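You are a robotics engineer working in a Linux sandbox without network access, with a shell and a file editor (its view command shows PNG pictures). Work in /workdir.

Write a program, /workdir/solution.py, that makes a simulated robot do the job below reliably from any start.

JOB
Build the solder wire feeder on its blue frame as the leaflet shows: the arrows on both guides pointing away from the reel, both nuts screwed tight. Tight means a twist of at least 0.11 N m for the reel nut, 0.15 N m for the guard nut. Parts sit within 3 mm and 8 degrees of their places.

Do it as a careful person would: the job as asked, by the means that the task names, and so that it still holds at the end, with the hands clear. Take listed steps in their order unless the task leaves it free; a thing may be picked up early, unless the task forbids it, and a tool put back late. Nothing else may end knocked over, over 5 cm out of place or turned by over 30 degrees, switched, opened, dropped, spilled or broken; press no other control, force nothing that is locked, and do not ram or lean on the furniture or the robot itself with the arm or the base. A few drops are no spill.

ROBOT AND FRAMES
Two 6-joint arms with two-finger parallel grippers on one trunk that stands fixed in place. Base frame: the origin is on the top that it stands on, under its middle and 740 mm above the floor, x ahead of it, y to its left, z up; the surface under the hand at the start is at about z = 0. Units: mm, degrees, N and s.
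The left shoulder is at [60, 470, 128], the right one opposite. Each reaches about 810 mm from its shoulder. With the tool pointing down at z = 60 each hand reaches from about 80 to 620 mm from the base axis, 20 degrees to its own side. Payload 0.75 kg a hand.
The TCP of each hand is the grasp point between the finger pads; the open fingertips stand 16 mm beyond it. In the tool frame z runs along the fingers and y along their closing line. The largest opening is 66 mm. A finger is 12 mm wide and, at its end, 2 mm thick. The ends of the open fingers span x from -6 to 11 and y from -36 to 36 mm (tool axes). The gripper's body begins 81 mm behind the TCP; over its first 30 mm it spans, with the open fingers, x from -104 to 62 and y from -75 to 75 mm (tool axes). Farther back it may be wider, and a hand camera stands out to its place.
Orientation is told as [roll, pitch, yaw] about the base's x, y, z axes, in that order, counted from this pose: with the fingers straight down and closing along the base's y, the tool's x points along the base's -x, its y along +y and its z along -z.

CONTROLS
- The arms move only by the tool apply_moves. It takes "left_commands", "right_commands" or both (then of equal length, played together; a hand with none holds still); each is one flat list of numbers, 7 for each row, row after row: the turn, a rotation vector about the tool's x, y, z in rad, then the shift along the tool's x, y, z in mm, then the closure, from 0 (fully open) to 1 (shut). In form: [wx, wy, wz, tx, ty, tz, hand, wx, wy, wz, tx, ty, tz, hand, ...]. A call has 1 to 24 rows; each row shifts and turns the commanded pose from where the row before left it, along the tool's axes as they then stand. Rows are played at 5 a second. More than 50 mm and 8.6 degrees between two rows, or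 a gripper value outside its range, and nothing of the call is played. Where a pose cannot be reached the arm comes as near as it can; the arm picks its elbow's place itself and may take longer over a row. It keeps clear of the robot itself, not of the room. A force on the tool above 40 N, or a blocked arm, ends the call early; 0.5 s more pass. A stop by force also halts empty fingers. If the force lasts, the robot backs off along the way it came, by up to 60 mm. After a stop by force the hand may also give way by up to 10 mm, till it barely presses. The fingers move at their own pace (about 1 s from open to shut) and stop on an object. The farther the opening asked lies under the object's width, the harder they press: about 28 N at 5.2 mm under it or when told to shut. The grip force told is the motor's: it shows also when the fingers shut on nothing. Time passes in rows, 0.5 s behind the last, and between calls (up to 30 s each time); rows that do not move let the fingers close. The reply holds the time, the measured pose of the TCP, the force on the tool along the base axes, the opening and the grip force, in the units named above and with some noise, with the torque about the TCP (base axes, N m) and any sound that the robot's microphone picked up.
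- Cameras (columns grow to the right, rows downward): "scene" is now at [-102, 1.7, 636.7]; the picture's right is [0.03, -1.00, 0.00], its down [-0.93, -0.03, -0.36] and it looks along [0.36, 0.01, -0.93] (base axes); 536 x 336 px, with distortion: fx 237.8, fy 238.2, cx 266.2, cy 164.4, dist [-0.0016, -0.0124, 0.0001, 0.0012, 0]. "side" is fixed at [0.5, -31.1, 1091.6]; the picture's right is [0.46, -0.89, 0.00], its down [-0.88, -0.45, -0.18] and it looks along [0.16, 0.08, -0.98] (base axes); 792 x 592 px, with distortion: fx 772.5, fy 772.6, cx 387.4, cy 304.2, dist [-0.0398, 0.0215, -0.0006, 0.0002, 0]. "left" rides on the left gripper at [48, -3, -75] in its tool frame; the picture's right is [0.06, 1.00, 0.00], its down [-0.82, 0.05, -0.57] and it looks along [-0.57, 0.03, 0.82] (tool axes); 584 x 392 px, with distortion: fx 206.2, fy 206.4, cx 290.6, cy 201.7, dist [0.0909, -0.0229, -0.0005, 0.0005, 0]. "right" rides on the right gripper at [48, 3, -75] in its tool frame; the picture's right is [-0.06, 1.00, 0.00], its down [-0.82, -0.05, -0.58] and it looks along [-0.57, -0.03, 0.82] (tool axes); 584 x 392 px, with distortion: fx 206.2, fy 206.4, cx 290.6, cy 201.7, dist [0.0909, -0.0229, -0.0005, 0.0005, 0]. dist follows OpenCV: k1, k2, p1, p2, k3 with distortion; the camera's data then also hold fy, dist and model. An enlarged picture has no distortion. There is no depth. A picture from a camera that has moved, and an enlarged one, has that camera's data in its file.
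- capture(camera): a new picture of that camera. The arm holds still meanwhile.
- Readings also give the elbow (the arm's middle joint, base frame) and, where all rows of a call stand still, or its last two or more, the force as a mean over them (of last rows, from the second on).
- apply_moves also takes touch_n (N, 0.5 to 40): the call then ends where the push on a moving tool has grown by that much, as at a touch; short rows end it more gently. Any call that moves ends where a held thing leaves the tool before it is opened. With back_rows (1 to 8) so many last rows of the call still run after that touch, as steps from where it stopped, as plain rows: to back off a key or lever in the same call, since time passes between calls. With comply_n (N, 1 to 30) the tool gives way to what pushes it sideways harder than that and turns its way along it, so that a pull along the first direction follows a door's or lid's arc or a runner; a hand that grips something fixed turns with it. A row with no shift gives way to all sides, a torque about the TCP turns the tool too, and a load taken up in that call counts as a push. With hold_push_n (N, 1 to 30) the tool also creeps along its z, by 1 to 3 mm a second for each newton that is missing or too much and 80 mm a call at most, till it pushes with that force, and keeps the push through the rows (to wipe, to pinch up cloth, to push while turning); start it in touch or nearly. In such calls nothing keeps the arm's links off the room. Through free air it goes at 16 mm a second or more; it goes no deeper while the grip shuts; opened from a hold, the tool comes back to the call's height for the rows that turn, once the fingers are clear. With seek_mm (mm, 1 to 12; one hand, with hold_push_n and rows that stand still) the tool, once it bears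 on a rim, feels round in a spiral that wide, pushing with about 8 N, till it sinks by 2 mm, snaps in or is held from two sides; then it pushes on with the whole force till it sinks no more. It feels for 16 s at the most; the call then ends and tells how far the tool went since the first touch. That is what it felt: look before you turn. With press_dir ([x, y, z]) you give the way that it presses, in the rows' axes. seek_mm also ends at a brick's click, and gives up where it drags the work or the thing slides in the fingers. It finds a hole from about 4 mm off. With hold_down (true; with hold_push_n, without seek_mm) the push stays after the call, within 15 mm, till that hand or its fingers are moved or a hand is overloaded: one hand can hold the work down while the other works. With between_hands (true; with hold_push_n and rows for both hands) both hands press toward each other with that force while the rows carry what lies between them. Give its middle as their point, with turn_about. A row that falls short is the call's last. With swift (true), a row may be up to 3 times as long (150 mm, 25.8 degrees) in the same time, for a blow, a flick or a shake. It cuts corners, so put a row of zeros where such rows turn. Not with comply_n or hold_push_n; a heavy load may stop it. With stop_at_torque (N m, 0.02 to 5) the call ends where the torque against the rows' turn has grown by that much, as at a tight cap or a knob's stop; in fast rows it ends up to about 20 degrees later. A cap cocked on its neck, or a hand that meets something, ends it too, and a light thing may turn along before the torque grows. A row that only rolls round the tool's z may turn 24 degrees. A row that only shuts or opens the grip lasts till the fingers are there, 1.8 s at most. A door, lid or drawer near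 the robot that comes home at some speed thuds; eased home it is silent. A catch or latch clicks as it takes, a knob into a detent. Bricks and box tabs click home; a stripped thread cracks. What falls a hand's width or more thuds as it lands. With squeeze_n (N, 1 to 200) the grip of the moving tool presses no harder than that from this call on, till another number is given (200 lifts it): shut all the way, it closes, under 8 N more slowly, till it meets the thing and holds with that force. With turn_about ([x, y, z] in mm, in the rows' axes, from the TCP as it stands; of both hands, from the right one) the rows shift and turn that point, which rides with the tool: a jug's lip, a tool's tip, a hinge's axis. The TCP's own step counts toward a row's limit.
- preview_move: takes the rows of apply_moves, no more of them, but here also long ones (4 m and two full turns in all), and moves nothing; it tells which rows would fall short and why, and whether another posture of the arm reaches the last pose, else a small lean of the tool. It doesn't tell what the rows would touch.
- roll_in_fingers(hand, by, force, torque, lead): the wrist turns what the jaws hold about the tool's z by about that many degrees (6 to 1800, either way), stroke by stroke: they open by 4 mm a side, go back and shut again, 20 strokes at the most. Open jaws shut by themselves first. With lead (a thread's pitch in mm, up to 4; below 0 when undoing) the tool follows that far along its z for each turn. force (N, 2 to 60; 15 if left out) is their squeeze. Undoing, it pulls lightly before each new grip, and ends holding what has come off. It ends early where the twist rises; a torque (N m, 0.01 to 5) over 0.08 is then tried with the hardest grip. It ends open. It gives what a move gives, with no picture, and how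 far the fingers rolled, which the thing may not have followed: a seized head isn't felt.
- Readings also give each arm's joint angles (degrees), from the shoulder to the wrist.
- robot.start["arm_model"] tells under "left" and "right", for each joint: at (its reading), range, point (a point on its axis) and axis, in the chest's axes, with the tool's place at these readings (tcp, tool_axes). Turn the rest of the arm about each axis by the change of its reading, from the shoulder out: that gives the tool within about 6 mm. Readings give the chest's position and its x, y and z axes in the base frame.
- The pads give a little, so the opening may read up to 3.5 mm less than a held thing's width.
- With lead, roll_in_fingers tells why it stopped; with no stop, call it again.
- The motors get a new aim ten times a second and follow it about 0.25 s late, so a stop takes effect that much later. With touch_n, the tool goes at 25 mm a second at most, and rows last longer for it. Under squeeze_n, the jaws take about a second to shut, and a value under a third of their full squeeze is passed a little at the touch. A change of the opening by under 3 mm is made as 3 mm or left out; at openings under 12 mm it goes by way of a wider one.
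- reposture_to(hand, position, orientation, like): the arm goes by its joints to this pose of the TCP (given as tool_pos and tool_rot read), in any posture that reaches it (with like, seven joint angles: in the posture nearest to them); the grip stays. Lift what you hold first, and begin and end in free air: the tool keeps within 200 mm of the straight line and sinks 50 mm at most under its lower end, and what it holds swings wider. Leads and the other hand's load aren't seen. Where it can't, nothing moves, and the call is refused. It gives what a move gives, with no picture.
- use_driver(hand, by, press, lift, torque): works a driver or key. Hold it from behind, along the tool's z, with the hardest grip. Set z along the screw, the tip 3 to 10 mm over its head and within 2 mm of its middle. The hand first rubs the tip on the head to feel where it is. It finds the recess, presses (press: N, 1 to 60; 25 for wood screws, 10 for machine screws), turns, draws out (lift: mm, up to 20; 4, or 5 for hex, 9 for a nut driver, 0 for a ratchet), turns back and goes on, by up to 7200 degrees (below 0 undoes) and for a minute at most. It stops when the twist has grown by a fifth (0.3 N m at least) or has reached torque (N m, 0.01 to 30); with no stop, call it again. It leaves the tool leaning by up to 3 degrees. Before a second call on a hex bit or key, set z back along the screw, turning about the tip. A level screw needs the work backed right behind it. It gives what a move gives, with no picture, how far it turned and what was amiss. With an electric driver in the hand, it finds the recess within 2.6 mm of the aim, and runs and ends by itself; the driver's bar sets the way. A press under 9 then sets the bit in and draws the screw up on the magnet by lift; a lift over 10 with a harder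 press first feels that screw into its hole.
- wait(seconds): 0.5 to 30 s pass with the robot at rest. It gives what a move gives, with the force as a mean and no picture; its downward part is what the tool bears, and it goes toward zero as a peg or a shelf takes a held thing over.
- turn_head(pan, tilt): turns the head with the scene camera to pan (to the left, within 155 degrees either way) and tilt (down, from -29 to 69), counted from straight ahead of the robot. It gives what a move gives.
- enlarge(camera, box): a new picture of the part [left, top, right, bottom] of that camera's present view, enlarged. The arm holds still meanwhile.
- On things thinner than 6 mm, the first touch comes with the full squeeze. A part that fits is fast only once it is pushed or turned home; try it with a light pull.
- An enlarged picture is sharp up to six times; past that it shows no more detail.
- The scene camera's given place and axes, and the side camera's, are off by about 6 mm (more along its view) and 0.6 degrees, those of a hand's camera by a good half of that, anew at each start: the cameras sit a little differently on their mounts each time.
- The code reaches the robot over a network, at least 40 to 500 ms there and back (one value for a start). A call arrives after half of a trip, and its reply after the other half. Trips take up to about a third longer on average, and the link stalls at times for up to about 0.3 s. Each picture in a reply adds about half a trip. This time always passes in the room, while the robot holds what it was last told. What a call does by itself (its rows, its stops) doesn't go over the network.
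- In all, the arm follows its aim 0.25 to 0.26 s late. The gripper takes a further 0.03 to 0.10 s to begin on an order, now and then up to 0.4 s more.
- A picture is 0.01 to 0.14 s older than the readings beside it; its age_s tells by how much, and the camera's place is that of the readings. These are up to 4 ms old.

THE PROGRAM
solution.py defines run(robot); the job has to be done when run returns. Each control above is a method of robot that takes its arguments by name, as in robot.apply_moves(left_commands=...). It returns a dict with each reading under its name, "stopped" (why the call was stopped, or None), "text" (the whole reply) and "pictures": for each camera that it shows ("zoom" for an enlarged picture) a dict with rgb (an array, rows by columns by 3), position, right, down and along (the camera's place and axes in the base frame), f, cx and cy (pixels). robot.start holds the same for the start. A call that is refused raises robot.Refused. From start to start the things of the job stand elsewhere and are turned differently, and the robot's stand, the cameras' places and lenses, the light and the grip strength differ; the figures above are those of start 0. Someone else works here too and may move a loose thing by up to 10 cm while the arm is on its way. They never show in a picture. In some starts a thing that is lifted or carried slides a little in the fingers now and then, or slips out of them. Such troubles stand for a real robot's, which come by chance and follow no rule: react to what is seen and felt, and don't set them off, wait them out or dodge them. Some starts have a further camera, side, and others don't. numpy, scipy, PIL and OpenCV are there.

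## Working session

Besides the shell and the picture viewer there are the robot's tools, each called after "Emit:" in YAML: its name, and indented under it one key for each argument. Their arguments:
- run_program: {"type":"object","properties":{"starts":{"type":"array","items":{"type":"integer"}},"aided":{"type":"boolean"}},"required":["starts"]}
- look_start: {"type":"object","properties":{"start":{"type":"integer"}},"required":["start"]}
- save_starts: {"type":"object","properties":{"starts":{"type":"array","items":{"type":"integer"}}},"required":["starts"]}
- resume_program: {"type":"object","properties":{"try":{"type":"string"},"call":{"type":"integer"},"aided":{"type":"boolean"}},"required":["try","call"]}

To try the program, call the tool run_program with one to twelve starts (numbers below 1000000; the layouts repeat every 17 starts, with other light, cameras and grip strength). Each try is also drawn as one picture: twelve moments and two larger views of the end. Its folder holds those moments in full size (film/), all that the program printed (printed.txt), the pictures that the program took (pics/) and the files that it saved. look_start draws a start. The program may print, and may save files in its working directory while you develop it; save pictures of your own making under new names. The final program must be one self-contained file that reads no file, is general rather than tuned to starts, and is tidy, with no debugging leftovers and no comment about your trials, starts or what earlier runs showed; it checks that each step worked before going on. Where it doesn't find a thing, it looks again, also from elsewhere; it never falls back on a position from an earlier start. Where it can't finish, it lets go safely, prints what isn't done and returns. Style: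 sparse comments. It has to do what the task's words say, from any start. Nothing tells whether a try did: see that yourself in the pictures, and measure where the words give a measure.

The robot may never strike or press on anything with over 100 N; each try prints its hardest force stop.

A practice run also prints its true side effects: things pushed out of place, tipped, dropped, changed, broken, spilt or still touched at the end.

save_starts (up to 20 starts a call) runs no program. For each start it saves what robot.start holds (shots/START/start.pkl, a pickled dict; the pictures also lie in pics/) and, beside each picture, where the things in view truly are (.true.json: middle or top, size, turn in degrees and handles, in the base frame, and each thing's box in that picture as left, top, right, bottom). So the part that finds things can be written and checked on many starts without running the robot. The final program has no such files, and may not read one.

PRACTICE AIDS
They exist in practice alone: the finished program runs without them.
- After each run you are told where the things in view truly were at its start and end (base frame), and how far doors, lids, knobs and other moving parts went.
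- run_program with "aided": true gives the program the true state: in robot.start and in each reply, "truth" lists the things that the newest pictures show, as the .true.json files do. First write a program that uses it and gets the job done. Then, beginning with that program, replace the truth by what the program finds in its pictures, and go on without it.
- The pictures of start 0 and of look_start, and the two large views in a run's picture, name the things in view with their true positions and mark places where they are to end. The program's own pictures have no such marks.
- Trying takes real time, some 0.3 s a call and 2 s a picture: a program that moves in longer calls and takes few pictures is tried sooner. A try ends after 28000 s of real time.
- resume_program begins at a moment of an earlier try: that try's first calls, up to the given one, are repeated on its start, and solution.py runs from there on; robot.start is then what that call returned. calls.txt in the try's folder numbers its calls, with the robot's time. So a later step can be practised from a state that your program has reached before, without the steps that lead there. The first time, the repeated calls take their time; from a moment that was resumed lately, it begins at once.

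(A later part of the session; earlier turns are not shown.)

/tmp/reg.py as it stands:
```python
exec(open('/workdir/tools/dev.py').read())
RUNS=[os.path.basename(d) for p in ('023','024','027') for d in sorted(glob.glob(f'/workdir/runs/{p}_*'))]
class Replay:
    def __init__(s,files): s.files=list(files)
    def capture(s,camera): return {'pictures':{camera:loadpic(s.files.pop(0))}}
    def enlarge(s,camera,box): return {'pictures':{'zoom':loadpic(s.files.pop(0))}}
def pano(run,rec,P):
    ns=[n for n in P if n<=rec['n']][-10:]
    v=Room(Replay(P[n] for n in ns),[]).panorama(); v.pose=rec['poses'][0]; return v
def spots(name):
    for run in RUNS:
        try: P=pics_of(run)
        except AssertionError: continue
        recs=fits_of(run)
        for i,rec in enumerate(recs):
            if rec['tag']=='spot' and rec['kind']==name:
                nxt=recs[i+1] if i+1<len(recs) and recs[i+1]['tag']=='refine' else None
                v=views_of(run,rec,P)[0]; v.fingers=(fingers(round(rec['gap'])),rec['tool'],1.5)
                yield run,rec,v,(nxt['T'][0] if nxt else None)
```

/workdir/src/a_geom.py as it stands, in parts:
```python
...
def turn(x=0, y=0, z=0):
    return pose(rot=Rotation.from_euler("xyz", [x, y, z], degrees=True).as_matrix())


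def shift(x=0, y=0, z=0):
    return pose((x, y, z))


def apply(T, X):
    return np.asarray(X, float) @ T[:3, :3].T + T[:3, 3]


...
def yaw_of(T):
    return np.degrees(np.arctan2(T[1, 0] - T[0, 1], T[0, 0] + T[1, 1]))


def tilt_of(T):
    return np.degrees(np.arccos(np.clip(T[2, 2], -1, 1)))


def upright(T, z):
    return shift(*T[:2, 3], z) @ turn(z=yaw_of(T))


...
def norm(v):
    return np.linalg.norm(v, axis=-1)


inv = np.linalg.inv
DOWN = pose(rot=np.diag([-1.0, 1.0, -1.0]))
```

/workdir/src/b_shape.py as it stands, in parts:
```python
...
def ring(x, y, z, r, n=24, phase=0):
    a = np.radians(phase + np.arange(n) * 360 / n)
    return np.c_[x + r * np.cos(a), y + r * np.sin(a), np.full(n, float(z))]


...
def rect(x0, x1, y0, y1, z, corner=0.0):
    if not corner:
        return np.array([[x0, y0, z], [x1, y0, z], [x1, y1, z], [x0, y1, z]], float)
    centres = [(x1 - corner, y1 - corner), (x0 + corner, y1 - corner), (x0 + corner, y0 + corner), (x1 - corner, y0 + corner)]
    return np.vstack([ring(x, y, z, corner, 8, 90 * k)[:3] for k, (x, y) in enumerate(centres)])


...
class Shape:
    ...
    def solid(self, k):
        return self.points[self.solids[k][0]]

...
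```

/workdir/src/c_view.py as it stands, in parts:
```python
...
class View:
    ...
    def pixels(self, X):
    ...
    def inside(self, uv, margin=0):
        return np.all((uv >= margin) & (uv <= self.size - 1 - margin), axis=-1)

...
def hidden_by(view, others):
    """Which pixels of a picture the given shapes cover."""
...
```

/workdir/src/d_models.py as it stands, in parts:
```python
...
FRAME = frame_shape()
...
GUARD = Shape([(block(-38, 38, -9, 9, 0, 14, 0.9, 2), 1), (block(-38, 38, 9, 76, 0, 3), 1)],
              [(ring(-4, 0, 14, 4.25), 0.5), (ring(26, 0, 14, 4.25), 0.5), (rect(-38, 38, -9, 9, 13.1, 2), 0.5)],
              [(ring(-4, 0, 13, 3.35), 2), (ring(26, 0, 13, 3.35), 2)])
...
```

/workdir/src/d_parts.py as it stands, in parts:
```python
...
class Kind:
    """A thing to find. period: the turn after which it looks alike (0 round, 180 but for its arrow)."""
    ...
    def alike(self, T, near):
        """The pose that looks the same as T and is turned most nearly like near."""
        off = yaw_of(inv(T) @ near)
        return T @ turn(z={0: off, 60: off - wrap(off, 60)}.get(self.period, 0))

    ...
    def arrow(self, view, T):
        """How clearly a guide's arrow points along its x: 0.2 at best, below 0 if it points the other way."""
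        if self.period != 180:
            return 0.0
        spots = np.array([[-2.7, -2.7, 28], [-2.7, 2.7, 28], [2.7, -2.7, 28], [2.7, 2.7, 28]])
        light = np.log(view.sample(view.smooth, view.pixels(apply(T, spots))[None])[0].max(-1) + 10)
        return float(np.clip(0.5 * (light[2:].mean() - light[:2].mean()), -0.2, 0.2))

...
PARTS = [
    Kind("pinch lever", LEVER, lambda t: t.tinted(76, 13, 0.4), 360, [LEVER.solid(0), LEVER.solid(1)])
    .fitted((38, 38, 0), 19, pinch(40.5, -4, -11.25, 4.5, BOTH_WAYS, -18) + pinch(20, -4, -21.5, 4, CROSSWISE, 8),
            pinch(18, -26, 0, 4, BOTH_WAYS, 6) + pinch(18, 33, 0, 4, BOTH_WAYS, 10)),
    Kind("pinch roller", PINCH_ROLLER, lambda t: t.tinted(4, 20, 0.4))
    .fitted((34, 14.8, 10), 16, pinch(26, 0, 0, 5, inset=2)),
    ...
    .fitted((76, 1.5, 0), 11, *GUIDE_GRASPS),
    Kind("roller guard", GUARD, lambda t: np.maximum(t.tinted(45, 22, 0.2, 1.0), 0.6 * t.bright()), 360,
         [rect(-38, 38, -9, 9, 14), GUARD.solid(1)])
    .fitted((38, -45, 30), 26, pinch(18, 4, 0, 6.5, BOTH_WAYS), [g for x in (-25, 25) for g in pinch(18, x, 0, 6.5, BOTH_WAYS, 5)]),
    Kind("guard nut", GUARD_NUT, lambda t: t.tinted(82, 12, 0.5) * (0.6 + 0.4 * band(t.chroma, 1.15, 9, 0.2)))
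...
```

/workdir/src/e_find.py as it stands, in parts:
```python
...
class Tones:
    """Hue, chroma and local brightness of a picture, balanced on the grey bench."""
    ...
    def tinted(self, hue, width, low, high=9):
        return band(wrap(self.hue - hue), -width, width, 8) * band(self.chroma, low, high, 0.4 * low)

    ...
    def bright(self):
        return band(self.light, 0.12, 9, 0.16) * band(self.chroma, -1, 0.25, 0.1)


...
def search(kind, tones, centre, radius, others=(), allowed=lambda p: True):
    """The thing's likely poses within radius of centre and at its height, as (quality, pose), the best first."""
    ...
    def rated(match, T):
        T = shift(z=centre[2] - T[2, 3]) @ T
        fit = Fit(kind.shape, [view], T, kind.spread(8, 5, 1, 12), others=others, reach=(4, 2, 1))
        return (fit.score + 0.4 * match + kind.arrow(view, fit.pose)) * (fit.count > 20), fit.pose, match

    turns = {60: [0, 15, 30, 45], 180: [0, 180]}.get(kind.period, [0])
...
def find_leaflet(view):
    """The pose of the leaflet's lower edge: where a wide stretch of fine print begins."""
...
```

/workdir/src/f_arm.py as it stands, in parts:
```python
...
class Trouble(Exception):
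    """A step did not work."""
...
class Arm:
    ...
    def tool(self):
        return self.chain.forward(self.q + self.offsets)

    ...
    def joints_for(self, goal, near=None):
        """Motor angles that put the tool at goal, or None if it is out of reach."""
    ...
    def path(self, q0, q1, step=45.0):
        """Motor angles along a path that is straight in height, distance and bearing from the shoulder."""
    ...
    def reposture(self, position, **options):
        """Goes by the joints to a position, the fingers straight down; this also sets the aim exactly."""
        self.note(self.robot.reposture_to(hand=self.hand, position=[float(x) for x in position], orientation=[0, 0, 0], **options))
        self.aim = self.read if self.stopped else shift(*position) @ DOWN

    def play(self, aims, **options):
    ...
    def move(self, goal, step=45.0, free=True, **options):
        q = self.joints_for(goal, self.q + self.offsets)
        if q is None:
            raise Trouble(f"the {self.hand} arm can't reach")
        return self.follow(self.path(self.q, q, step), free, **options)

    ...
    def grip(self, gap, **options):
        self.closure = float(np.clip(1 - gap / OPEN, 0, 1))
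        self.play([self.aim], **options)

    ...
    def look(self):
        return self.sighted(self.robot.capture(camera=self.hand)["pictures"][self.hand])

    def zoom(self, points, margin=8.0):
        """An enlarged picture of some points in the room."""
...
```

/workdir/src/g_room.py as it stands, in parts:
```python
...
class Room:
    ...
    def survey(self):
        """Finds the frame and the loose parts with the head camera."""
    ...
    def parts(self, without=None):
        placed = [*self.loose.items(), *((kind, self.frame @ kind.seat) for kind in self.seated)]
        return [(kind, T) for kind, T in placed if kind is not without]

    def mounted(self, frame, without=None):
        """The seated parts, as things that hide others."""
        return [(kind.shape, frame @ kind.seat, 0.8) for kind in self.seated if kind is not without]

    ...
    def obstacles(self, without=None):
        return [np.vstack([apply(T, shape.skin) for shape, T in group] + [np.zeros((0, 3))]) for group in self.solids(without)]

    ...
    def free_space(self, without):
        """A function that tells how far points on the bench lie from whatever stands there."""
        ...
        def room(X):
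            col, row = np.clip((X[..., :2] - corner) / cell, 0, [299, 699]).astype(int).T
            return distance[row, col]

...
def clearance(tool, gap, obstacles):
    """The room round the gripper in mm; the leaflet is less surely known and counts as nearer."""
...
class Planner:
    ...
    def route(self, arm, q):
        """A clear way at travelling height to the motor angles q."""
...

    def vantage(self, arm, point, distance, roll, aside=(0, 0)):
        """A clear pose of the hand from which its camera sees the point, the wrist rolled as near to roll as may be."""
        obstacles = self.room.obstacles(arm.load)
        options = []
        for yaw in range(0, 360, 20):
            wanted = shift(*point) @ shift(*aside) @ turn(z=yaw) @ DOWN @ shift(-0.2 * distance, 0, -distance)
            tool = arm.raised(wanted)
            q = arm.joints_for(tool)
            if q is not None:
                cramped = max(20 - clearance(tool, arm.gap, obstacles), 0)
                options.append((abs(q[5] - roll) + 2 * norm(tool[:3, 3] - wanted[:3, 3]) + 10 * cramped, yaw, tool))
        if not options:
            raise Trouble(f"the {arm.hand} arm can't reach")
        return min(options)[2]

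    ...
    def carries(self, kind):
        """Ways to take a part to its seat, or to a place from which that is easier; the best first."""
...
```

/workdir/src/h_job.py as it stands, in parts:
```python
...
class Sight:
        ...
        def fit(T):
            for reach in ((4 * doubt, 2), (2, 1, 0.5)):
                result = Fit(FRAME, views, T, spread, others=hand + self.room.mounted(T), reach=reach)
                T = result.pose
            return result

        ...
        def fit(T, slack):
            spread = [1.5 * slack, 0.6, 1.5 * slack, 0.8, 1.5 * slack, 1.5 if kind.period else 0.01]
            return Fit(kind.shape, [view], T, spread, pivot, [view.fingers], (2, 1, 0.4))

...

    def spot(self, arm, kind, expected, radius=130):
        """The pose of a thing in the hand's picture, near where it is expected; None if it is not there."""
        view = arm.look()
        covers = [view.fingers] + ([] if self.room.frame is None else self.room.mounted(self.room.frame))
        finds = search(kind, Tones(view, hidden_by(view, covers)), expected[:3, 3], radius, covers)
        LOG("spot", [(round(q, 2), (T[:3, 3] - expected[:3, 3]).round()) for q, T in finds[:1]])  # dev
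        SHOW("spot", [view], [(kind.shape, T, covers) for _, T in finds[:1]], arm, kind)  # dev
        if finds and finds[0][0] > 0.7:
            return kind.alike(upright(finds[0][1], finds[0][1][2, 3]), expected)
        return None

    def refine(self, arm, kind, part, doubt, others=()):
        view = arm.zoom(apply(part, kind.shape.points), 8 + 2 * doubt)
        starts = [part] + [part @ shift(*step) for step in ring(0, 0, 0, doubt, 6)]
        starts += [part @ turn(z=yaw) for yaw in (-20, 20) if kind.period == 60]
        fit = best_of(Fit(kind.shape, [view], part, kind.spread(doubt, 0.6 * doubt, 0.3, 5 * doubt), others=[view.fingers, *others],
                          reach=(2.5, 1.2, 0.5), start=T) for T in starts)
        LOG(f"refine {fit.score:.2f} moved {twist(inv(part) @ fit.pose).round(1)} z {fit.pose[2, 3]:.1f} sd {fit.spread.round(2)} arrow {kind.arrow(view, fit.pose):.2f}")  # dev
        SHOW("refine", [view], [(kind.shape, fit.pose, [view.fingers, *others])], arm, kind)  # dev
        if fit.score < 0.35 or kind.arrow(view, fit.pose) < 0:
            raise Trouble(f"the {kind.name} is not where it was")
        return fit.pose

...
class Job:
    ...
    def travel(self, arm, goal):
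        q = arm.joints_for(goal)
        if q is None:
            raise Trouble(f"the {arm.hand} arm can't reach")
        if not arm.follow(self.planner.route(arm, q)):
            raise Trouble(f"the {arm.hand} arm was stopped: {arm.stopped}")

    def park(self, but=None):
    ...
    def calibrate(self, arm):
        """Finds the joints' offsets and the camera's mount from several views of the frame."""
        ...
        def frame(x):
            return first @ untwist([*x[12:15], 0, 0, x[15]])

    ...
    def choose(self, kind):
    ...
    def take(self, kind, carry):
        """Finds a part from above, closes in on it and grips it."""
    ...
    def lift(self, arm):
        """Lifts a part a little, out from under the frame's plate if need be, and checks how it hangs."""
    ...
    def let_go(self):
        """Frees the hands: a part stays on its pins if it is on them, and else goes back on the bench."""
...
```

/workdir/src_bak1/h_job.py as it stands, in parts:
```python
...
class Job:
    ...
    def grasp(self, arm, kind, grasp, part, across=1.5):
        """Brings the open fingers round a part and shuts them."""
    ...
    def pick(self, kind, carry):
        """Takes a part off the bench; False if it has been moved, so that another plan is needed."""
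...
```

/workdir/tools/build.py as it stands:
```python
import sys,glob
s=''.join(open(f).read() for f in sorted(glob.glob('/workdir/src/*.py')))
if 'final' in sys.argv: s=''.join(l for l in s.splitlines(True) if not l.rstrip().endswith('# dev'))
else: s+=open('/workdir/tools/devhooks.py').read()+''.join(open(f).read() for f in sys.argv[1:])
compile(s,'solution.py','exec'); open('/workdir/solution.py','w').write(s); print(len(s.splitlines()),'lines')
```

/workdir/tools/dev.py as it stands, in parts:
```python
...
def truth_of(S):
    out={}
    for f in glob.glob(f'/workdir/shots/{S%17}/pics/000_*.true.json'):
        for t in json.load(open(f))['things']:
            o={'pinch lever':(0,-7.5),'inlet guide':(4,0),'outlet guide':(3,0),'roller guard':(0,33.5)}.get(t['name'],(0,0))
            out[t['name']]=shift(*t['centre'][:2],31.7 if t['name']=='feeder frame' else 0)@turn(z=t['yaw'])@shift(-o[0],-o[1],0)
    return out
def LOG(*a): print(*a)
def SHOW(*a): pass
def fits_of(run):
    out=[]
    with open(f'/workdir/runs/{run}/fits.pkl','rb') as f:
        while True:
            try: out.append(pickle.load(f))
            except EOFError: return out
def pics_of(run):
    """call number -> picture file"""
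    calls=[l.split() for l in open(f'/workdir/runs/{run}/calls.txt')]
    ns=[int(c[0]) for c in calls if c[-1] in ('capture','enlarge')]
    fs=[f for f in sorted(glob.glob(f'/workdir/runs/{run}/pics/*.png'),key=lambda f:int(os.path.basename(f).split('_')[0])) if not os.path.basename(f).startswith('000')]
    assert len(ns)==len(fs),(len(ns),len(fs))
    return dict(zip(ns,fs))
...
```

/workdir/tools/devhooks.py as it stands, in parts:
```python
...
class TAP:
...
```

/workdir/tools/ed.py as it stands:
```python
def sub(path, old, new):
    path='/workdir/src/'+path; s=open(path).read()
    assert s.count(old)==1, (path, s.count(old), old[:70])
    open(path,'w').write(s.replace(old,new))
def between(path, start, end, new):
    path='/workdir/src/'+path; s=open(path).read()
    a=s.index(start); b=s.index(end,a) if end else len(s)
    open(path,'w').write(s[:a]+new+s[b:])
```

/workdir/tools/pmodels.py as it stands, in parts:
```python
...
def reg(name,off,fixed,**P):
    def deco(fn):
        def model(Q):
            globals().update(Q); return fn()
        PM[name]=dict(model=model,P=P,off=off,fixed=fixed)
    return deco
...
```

View /tmp/m.png

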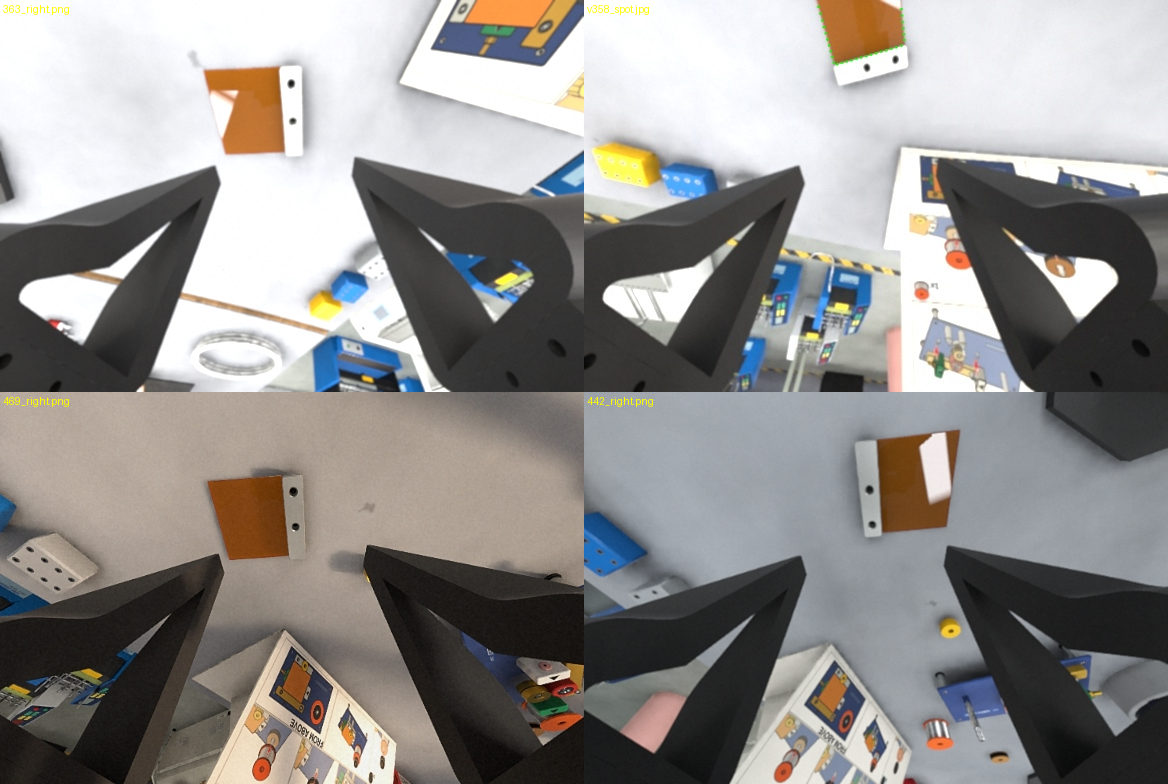

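```bash
cd /workdir; cat > /tmp/e2.py <<'EOF'
import sys; sys.path.insert(0,'/workdir/tools')
from ed import *
sub('d_parts.py','''    Kind("roller guard", GUARD, lambda t: np.maximum(t.tinted(45, 22, 0.2, 1.0), 0.6 * t.bright()), 360,
         [rect(-38, 38, -9, 9, 14), GUARD.solid(1)])
''','''    Kind("roller guard", GUARD, lambda t: t.tinted(45, 22, 0.2, 1.0), 360, [GUARD.solid(1)])
''')
sub('e_find.py','''        return (fit.score + 0.4 * match + kind.arrow(view, fit.pose)) * (fit.count > 20), fit.pose, match
''','''        shown = view.inside(view.pixels(apply(fit.pose, kind.shape.skin))).mean()
        return (fit.score * (0.5 + 0.5 * shown) + 0.4 * match + kind.arrow(view, fit.pose)) * (fit.count > 20), fit.pose, match
''')
sub('g_room.py','''    def vantage(self, arm, point, distance, roll, aside=(0, 0)):''','''    def vantage(self, arm, point, distance, roll, aside=(0, 0), slant=-0.2):''')
sub('g_room.py','''DOWN @ shift(-0.2 * distance, 0, -distance)''','''DOWN @ shift(slant * distance, 0, -distance)''')
EOF
python3 /tmp/e2.py; grep -n "kind.size\|kind.middle\|kind.face\|kind.blob" src/*.py | cut -c1-170
cat > /tmp/r3.py <<'EOF'
exec(open('/tmp/reg.py').read())
new=PARTS[5]
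old=Kind("roller guard", GUARD, lambda t: np.maximum(t.tinted(45, 22, 0.2, 1.0), 0.6 * t.bright()), 360,[rect(-38, 38, -9, 9, 14), GUARD.solid(1)])
class A:
    def __init__(s,y): s.shoulder=np.array([60.,y,128])
for run in RUNS:
    S=int(run.split('start')[1]); tr=truth_of(S); P=pics_of(run); rec=[r for r in fits_of(run) if r['tag']=='survey'][0]
    v=pano(run,rec,P); room=Room(None,[A(470),A(-470)]); room.leaflet=find_leaflet(v)[1]
    built=[(FRAME,tr['feeder frame'],3)]; tones=Tones(v,hidden_by(v,built)); out=[]
    def res(k,name):
        fs=search(k,tones,np.array([250.,0,0]),720,built,room.on_bench); ref=tr[name]
        ok=lambda T: norm((T-ref)[:2,3])<22 and abs(yaw_of(inv(ref)@k.alike(T,ref)))<20
        other=tr['guard nut' if name=='drive roller' else 'drive roller']
        return [round(next((q for q,T in fs if c(T)),0),2) for c in (ok,lambda T: not ok(T))]
    print(run,res(old,'roller guard'),res(new,'roller guard'),'drive',res(PARTS[2],'drive roller'),'gnut',res(PARTS[6],'guard nut'),flush=True)
EOF
python3 /tmp/r3.py
```

```text
src/e_find.py:52:        flat = (eye + (X - eye) * ((z - eye[2]) / (X[:, 2:] - eye[2])) - apply(T, kind.middle))[:, :2] / cell + half
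src/e_find.py:60:    view, cell = tones.view, 1.5 if kind.size < 100 else 3.0
src/e_find.py:61:    z, eye = centre[2] + kind.face, view.pose[:3, 3]
src/e_find.py:62:    half, play = int((kind.size + 12) / cell) + 6, int((0.5 * kind.size + 8) / cell)
src/e_find.py:66:    sigma = kind.blob / cell
src/e_find.py:75:        for yaw in range(0, kind.period, 6 if kind.size > 30 else 12) if kind.period > 60 else [0]:
src/e_find.py:76:            T = middle @ turn(z=yaw) @ shift(*-kind.middle)
src/e_find.py:92:    for steps in (ring(0, 0, 0, 16, 4) if kind.size > 45 else [], ring(0, 0, 0, 4, 6)):
src/g_room.py:247:        merit = (np.minimum(room(spots) - kind.size, 50) - 0.5 * np.maximum(far - 530, 0)
src/g_room.py:256:                T = shift(*spot) @ turn(z=yaw) @ shift(*-kind.middle)
023_start0 [np.float64(1.07), np.float64(0.57)] [np.float64(1.08), np.float64(0.8)] drive [np.float64(0.95), np.float64(0.95)] gnut [np.float64(1.14), np.float64(0.84)]
023_start1 [np.float64(1.08), np.float64(0.63)] [np.float64(1.11), np.float64(0.76)] drive [np.float64(0.92), np.float64(0.91)] gnut [np.float64(1.08), np.float64(0.86)]
023_start12 [np.float64(1.03), np.float64(0.59)] [np.float64(0.9), np.float64(0.8)] drive [np.float64(0.84), np.float64(0.81)] gnut [np.float64(1.1), np.float64(0.69)]
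023_start3 [np.float64(1.07), np.float64(0.76)] [np.float64(1.07), np.float64(0.78)] drive [np.float64(0.87), np.float64(0.85)] gnut [np.float64(1.07), np.float64(0.73)]
024_start2 [np.float64(1.06), np.float64(0.62)] [np.float64(1.06), np.float64(0.66)] drive [np.float64(0.92), np.float64(0.89)] gnut [np.float64(1.1), np.float64(0.76)]
024_start6 [np.float64(0.95), np.float64(0.62)] [np.float64(0.97), np.float64(0.68)] drive [np.float64(0.81), np.float64(0.79)] gnut [np.float64(0.98), np.float64(0.71)]
024_start8 [np.float64(1.09), np.float64(0.73)] [np.float64(1.15), np.float64(0.81)] drive [np.float64(0.89), np.float64(0.89)] gnut [np.float64(1.08), np.float64(0.79)]
024_start9 [np.float64(0.98), np.float64(0.63)] [np.float64(1.01), np.float64(0.67)] drive [np.float64(0.94), np.float64(0.93)] gnut [np.float64(1.07), np.float64(0.76)]
027_start34 [np.float64(1.05), np.float64(0.8)] [np.float64(1.06), np.float64(0.78)] drive [np.float64(0.91), np.float64(0.91)] gnut [np.float64(1.1), np.float64(0.82)]
027_start38 [np.float64(1.09), np.float64(0.65)] [np.float64(1.1), np.float64(0.67)] drive [np.float64(0.91), np.float64(0.88)] gnut [np.float64(1.12), np.float64(0.81)]
027_start39 [np.float64(1.12), np.float64(0.69)] [np.float64(1.16), np.float64(0.79)] drive [np.float64(0.93), np.float64(0.66)] gnut [np.float64(1.13), np.float64(0.79)]
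027_start41 [np.float64(1.0), np.float64(0.63)] [np.float64(1.02), np.float64(0.64)] drive [np.float64(0.84), np.float64(0.83)] gnut [np.float64(1.11), np.float64(0.77)]
027_start43 [np.float64(0.96), np.float64(0.59)] [np.float64(0.97), np.float64(0.65)] drive [np.float64(0.95), np.float64(0.91)] gnut [np.float64(1.01), np.float64(0.81)]
027_start44 [np.float64(1.05), np.float64(0.63)] [np.float64(1.04), np.float64(0.77)] drive [np.float64(0.99), np.float64(0.95)] gnut [np.float64(1.1), np.float64(0.74)]
027_start45 [np.float64(1.08), np.float64(0.67)] [np.float64(1.12), np.float64(0.75)] drive [np.float64(0.91), np.float64(0.89)] gnut [np.float64(1.12), np.float64(0.82)]
027_start46 [np.float64(1.07), np.float64(0.64)] [np.float64(1.06), np.float64(0.66)] drive [np.float64(0.83), np.float64(0.81)] gnut [np.float64(1.16), np.float64(0.73)]
027_start47 [np.float64(0.93), np.float64(0.66)] [np.float64(0.62), np.float64(0.59)] drive [np.float64(0.91), np.float64(0.9)] gnut [np.float64(1.12), np.float64(0.71)]
027_start48 [np.float64(0.94), np.float64(0.54)] [np.float64(0.93), np.float64(0.52)] drive [np.float64(0.91), np.float64(0.88)] gnut [np.float64(1.12), np.float64(0.78)]
027_start49 [np.float64(1.04), np.float64(0.65)] [np.float64(0.99), np.float64(0.59)] drive [np.float64(0.91), np.float64(0.65)] gnut [np.float64(1.06), np.float64(0.79)]
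027_start50 [np.float64(1.02), np.float64(0.78)] [np.float64(1.05), np.float64(0.81)] drive [np.float64(0.94), np.float64(0.93)] gnut [np.float64(1.13), np.float64(0.84)]
```

```bash
cd /workdir; cat > /tmp/r4.py <<'EOF'
exec(open('/tmp/reg.py').read())
both=[rect(-38, 38, -9, 9, 14), GUARD.solid(1)]
mk=lambda w,p: Kind("roller guard", GUARD, lambda t: np.maximum(t.tinted(45, 22, 0.2, 1.0), w * t.bright()), 360,p)
KS=[mk(0.3,both),mk(0.3,[GUARD.solid(1)]),mk(0.45,[GUARD.solid(1)])]
class A:
    def __init__(s,y): s.shoulder=np.array([60.,y,128])
def res(fs,k,ref):
    ok=lambda T: norm((T-ref)[:2,3])<22 and abs(yaw_of(inv(ref)@k.alike(T,ref)))<20
    return ' '.join(f'{next((q for q,T in fs if c(T)),0):.2f}' for c in (ok,lambda T: not ok(T)))
if sys.argv[1]=='a':
  for run in RUNS:
    S=int(run.split('start')[1]); tr=truth_of(S); P=pics_of(run); rec=[r for r in fits_of(run) if r['tag']=='survey'][0]
    v=pano(run,rec,P); room=Room(None,[A(470),A(-470)]); room.leaflet=find_leaflet(v)[1]
    built=[(FRAME,tr['feeder frame'],3)]; tones=Tones(v,hidden_by(v,built))
    print(run,*[res(search(k,tones,np.array([250.,0,0]),720,built,room.on_bench),k,tr['roller guard']) for k in KS],sep=' | ',flush=True)
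else:
  for run,rec,v,T in spots('roller guard'):
    S=int(run.split('start')[1]); tr=truth_of(S)['roller guard']
    ref=T if T is not None else tr
    cov=[v.fingers]; tones=Tones(v,hidden_by(v,cov))
    print(run,rec['n'],*[res(search(k,tones,ref[:3,3]*[1,1,0]+[5,-5,0],130,cov),k,ref) for k in KS],sep=' | ',flush=True)
EOF
export OMP_NUM_THREADS=1; python3 /tmp/r4.py a > /tmp/a.txt & python3 /tmp/r4.py b > /tmp/b.txt; wait; cat /tmp/a.txt /tmp/b.txt
```

```text
023_start0 | 1.05 0.65 | 1.07 0.72 | 1.06 0.71
023_start1 | 1.06 0.66 | 1.08 0.73 | 1.07 0.72
023_start12 | 1.02 0.71 | 1.02 0.65 | 1.02 0.64
023_start3 | 1.04 0.74 | 1.05 0.76 | 1.05 0.75
024_start2 | 1.03 0.60 | 1.04 0.64 | 1.04 0.63
024_start6 | 0.49 0.68 | 0.97 0.68 | 0.97 0.68
024_start8 | 1.08 0.72 | 1.13 0.80 | 1.13 0.79
024_start9 | 0.96 0.61 | 0.98 0.65 | 0.97 0.64
027_start34 | 1.03 0.77 | 1.04 0.76 | 1.03 0.63
027_start38 | 1.07 0.64 | 1.08 0.65 | 1.07 0.64
027_start39 | 1.10 0.67 | 1.15 0.78 | 1.14 0.77
027_start41 | 0.99 0.61 | 1.00 0.63 | 0.99 0.62
027_start43 | 0.94 0.57 | 0.95 0.63 | 0.94 0.60
027_start44 | 1.03 0.61 | 1.03 0.59 | 1.03 0.60
027_start45 | 1.06 0.64 | 1.12 0.74 | 1.11 0.74
027_start46 | 1.05 0.62 | 1.05 0.63 | 1.05 0.62
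027_start47 | 0.88 0.61 | 0.87 0.61 | 0.89 0.62
027_start48 | 0.92 0.50 | 0.91 0.58 | 0.90 0.56
027_start49 | 0.99 0.60 | 1.03 0.63 | 1.05 0.65
027_start50 | 1.00 0.76 | 1.02 0.78 | 1.01 0.77
023_start0 | 593 | 1.11 0.65 | 1.13 0.70 | 1.12 0.69
023_start1 | 442 | 1.10 0.66 | 1.13 0.69 | 1.12 0.68
023_start12 | 415 | 1.03 0.68 | 1.09 0.75 | 1.08 0.74
023_start12 | 443 | 1.06 0.68 | 1.10 0.75 | 1.09 0.74
023_start12 | 479 | 1.02 0.56 | 1.04 0.63 | 1.02 0.61
023_start3 | 477 | 1.10 0.69 | 1.14 0.73 | 1.13 0.72
024_start2 | 422 | 1.09 0.64 | 1.13 0.69 | 1.12 0.69
024_start6 | 432 | 0.00 0.49 | 0.78 0.54 | 0.78 0.54
024_start6 | 458 | 0.86 0.46 | 0.87 0.51 | 0.87 0.51
024_start6 | 462 | 0.79 0.55 | 0.81 0.50 | 0.81 0.50
024_start6 | 497 | 0.91 0.50 | 0.90 0.45 | 0.90 0.45
024_start8 | 531 | 1.05 0.61 | 1.07 0.64 | 1.06 0.63
024_start8 | 568 | 1.08 0.65 | 1.12 0.65 | 1.11 0.64
024_start9 | 362 | 0.92 0.51 | 0.91 0.52 | 0.91 0.51
027_start34 | 407 | 1.12 0.66 | 1.14 0.72 | 1.13 0.71
027_start38 | 332 | 1.10 0.71 | 1.13 0.72 | 1.12 0.71
027_start39 | 505 | 1.00 0.59 | 1.02 0.58 | 1.01 0.58
027_start39 | 540 | 1.13 0.66 | 1.16 0.69 | 1.15 0.68
027_start41 | 348 | 1.05 0.67 | 1.09 0.69 | 1.08 0.69
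027_start43 | 424 | 1.05 0.63 | 1.06 0.60 | 1.05 0.59
027_start45 | 332 | 0.55 0.62 | 0.96 0.65 | 0.96 0.65
027_start45 | 358 | 0.49 0.78 | 0.95 0.83 | 0.95 0.83
027_start45 | 362 | 0.83 0.69 | 0.90 0.69 | 0.89 0.68
027_start45 | 379 | 1.00 0.56 | 1.04 0.62 | 1.03 0.62
027_start47 | 409 | 1.14 0.70 | 1.19 0.78 | 1.18 0.78
027_start48 | 343 | 1.11 0.65 | 1.15 0.72 | 1.15 0.72
027_start49 | 408 | 1.02 0.57 | 1.05 0.61 | 1.05 0.61
027_start50 | 398 | 0.91 0.53 | 0.89 0.47 | 0.88 0.51
027_start50 | 433 | 1.02 0.61 | 1.04 0.61 | 1.03 0.60
```

```bash
cd /workdir; cat > /tmp/e3.py <<'EOF'
import sys; sys.path.insert(0,'/workdir/tools')
from ed import *
sub('d_parts.py','''lambda t: t.tinted(45, 22, 0.2, 1.0), 360''','''lambda t: np.maximum(t.tinted(45, 22, 0.2, 1.0), 0.3 * t.bright()), 360''')
between('h_job.py','    def spot(self','    def refine(','''    def finds(self, arm, kind, centre, radius):
        """A thing's likely poses in the hand's picture, as search gives them, but none where another part lies."""
        view = arm.look()
        covers = [view.fingers] + ([] if self.room.frame is None else self.room.mounted(self.room.frame))
        taken = [apply(T, other.middle)[:2] for other, T in self.room.parts(kind)]
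        finds = [(quality, T) for quality, T in search(kind, Tones(view, hidden_by(view, covers)), centre, radius, covers)
                 if all(norm(apply(T, kind.middle)[:2] - p) > 14 for p in taken)]
        LOG("spot", [(round(q, 2), (T[:3, 3] - centre).round()) for q, T in finds[:1]])  # dev
        SHOW("spot", [view], [(kind.shape, T, covers) for _, T in finds[:1]], arm, kind)  # dev
        return finds

    def spot(self, arm, kind, expected, radius=130):
        """The pose of an upright thing near where it is expected; None if it is not there."""
        for quality, T in self.finds(arm, kind, expected[:3, 3], radius):
            if quality > 0.7:
                return kind.alike(upright(T, T[2, 3]), expected)
        return None

''')
EOF
python3 /tmp/e3.py
cat > exp/drop1.py <<'EOF'

def drop(job, arm, kind, lean, rng, on_frame):
    room = job.room
    for _ in range(200):
        if on_frame:
            p = apply(room.frame, [rng.uniform(-30, 70), rng.uniform(-30, 35), 0])[:2]
        else:
            p = rng.uniform([120, -330], [380, 330])
            if room.free_space(kind)(p[None])[0] < 55: continue
        out = p - arm.shoulder[:2]
        if not 270 < norm(out) < 600 and not on_frame: continue
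        b = np.degrees(np.arctan2(out[1], out[0])) + rng.uniform(-30, 30)
        T = shift(*p, 150) @ turn(z=b) @ turn(y=-lean) @ turn(z=rng.uniform(0, 360)) @ DOWN
        up = arm.joints_for(shift(*p, 150) @ turn(z=yaw_of(T @ DOWN)) @ DOWN)
        if up is None: continue
        q = arm.joints_for(T, up + arm.offsets)
        if q is not None and clearance(T, arm.gap, room.obstacles(kind)) > 15 and np.abs(q - up).max() < 120: break
    else:
        raise Trouble('no drop place')
    arm.follow(job.planner.route(arm, up))
    arm.follow(arm.path(arm.q, q))
    if lean: arm.move(shift(z=-min(clearance(T, arm.gap, room.obstacles(kind)) - 15, rng.uniform(0, 70))) @ T)
    point = (arm.tool @ arm.held)[:3, 3]
    arm.load = None
    arm.grip(66)
    arm.follow(arm.path(arm.q, up))
    return point

def run(robot):
    import pickle, zlib
    seed = zlib.crc32(np.asarray(robot.start['pictures']['scene']['rgb']).tobytes())
    robot = TAP(robot)
    job = Job(robot); room = job.room; rng = np.random.default_rng(seed)
    for arm in job.arms: arm.reposture(arm.read[:3, 3] + [-20, 30 * arm.side, 25])
    job.park(); room.survey()
    for arm in sorted(job.arms, key=lambda arm: norm(arm.shoulder - room.frame[:3, 3])): job.calibrate(arm)
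    cases = []
    for k in rng.permutation(10)[:6]:
        kind = PARTS[k]
        try:
            LOG('=====', kind.name)
            if kind not in room.loose: continue
            carry = job.choose(kind); arm = carry.arm
            job.take(kind, carry); job.lift(arm)
            on_frame = rng.random() < 0.45
            lean = 0 if on_frame or rng.random() < 0.2 else rng.uniform(45, 85)
            point = drop(job, arm, kind, lean, rng, on_frame)
            del room.loose[kind]
            job.travel(arm, job.planner.vantage(arm, [*point[:2], 0], 210, 0))
            wide = arm.look()
            t = [t for t in robot.capture(camera='scene')['truth'] + robot.capture(camera=arm.hand)['truth'] if t['name'] == kind.name]
            LOG('dropped', on_frame, round(lean), point.round(), t[:1])
            if not t: continue
            c = np.array(t[0]['centre'], float); room.loose[kind] = shift(*c[:2], 0)
            guess = c + rng.normal(0, 6, 3)
            views = []
            for roll in (-110, 0, 110):
                job.travel(arm, job.planner.vantage(arm, guess, 120, roll, slant=0.6))
                arm.play([arm.aim])
                views.append(arm.zoom(ring(*guess, kind.size), 40))
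            for v in [wide] + views: v.rgb = v.rgb.astype(np.uint8); v.smooth = None; v.fingers = (round(arm.gap), v.tool)
            cases.append(dict(kind=kind.name, point=point, lean=lean, truth=t[0], guess=guess, views=[v.__dict__ for v in [wide] + views], frame=room.frame, loose={k.name: T for k, T in room.loose.items()}, leaflet=room.leaflet))
            pickle.dump(cases, open('cases.pkl', 'wb'))
        except (Trouble, robot.Refused) as e:
            LOG('TROUBLE', e)
            try: job.let_go()
            except Trouble as e: LOG('TROUBLE2', e)
    job.park()
EOF
python3 tools/build.py exp/drop1.py; cat > /tmp/s2.py <<'EOF'
exec(open('/workdir/tools/dev.py').read())
src=open('/workdir/exp/drop1.py').read(); exec(src[:src.index('def run')])
class R:
    def preview_move(s,**k): return {}
r=R(); S=3; r.start=pickle.load(open(f'/workdir/shots/{S}/start.pkl','rb'))
job=Job(r); room=job.room; t=truth_of(S); room.frame=t['feeder frame']; room.loose={k:t[k.name] for k in PARTS}
rng=np.random.default_rng(0)
def follow(a):
    def f(path,*x,**k):
        a.q=path[-1]; print('  ',len(path),a.q.round(),a.tool[:3,3].round(),round(tilt_of(a.tool@DOWN))); return True
    return f
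for a in job.arms: a.follow=follow(a); a.grip=lambda g:None
for k,lean,f in ((0,0,True),(3,80,False),(6,50,False)):
    k=PARTS[k]; c=next(job.planner.carries(k)); a=c.arm
    a.q=a.joints_for(shift(z=20)@c.pick@c.grasp.tool); a.load=k; a.held=inv(c.grasp.tool); a.gap=c.grasp.width
    p=drop(job,a,k,lean,rng,f); print(p)
    for roll in (-110,0,110): job.travel(a,job.planner.vantage(a,p*[1,1,0],120,roll,slant=.6))
exec(open('/tmp/reg.py').read().split('\n',1)[1])
for run,rec,v,T in spots('drive roller'):
    if run.endswith('43'):
        t=truth_of(43); room.frame=t['feeder frame']; room.loose={k:t[k.name] for k in PARTS}
        a.look=lambda: v
        print(job.sight.spot(a,PARTS[2],t['drive roller'])[:3,3],t['drive roller'][:3,3])
EOF
python3 /tmp/s2.py
```

```text
1759 lines
Traceback (most recent call last):
  File "/tmp/s2.py", line 16, in <module>
    p=drop(job,a,k,lean,rng,f); print(p)
  File "<string>", line 19, in drop
Trouble: no drop place
```

```bash
cd /workdir; python3 - <<'EOF'
s=open('exp/drop1.py').read()
s=s.replace('''    for _ in range(200):
        if on_frame:''','''    for _ in range(400):
        on_frame = on_frame and _ < 100
        if on_frame:''')
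open('exp/drop1.py','w').write(s)
EOF
python3 tools/build.py exp/drop1.py; python3 /tmp/s2.py
```

```text
1760 lines
   14 [ 76.  20.  96.  -0.  64. -75.] [165.  57.  60.] 0
   2 [ 76.  14.  86.  -0.  80. -75.] [165.  57. 150.] 0
   1 [ 76.  14.  86.  -0.  80. -75.] [165.  57. 150.] 0
[169.28  46.49 129.5 ]
   4 [  67.   21.   76.   -0.   83. -113.] [241.  46. 150.] 0
   14 [ 75.   3. 101.  -0.  76.  -5.] [157. 117. 150.] 0
   14 [ 85.  19.  79.   0.  82. 105.] [102.  22. 150.] 0
   17 [ 77.  21.  76.  -0.  83. -35.] [167. -20. 150.] 0
   17 [  58.   10.  129.  118.   56. -150.] [167. -20. 150.] 80
   1 [  58.   11.  129.  118.   56. -151.] [167. -20. 148.] 80
   17 [ 77.  21.  76.  -0.  83. -35.] [167. -20. 150.] 0
[159.58   7.06 140.32]
   10 [  70.   31.   59.   -0.   89. -110.] [232.   7. 150.] 0
   14 [78. 12. 89. -0. 79. -2.] [147. -64. 150.] 0
   14 [ 86.  30.  61.   0.  89. 106.] [ 92.  32. 150.] 0
   14 [71. 46. 38.  0. 96.  5.] [244.  54. 125.] 0
   9 [ 65.  15.  99.  44.  24. -35.] [244.  54. 150.] 50
   1 [ 65.  17. 101.  51.  22. -42.] [244.  54. 127.] 50
   9 [ 71.  48.  29.   0. 103.   5.] [244.  54. 150.] 0
[244.55  72.81 111.38]
   10 [ 64.  43.  39.  -0.  98. -76.] [297.  20. 150.] 0
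   9 [ 70.  30.  61.  -0.  89. -10.] [232.   2. 150.] 0
   11 [78. 43. 39.  0. 98. 78.] [171.  63. 150.] 0
spot [(np.float64(0.92), array([ 8.,  6., -2.]))]
[ 286.26 -323.57   -1.69] [ 278. -330.    0.]
spot [(np.float64(0.92), array([ 8.,  6., -1.]))]
[ 286.32 -323.77   -0.71] [ 278. -330.    0.]
spot [(np.float64(0.93), array([ 8.,  6., -1.]))]
[ 286.23 -323.62   -0.74] [ 278. -330.    0.]
```

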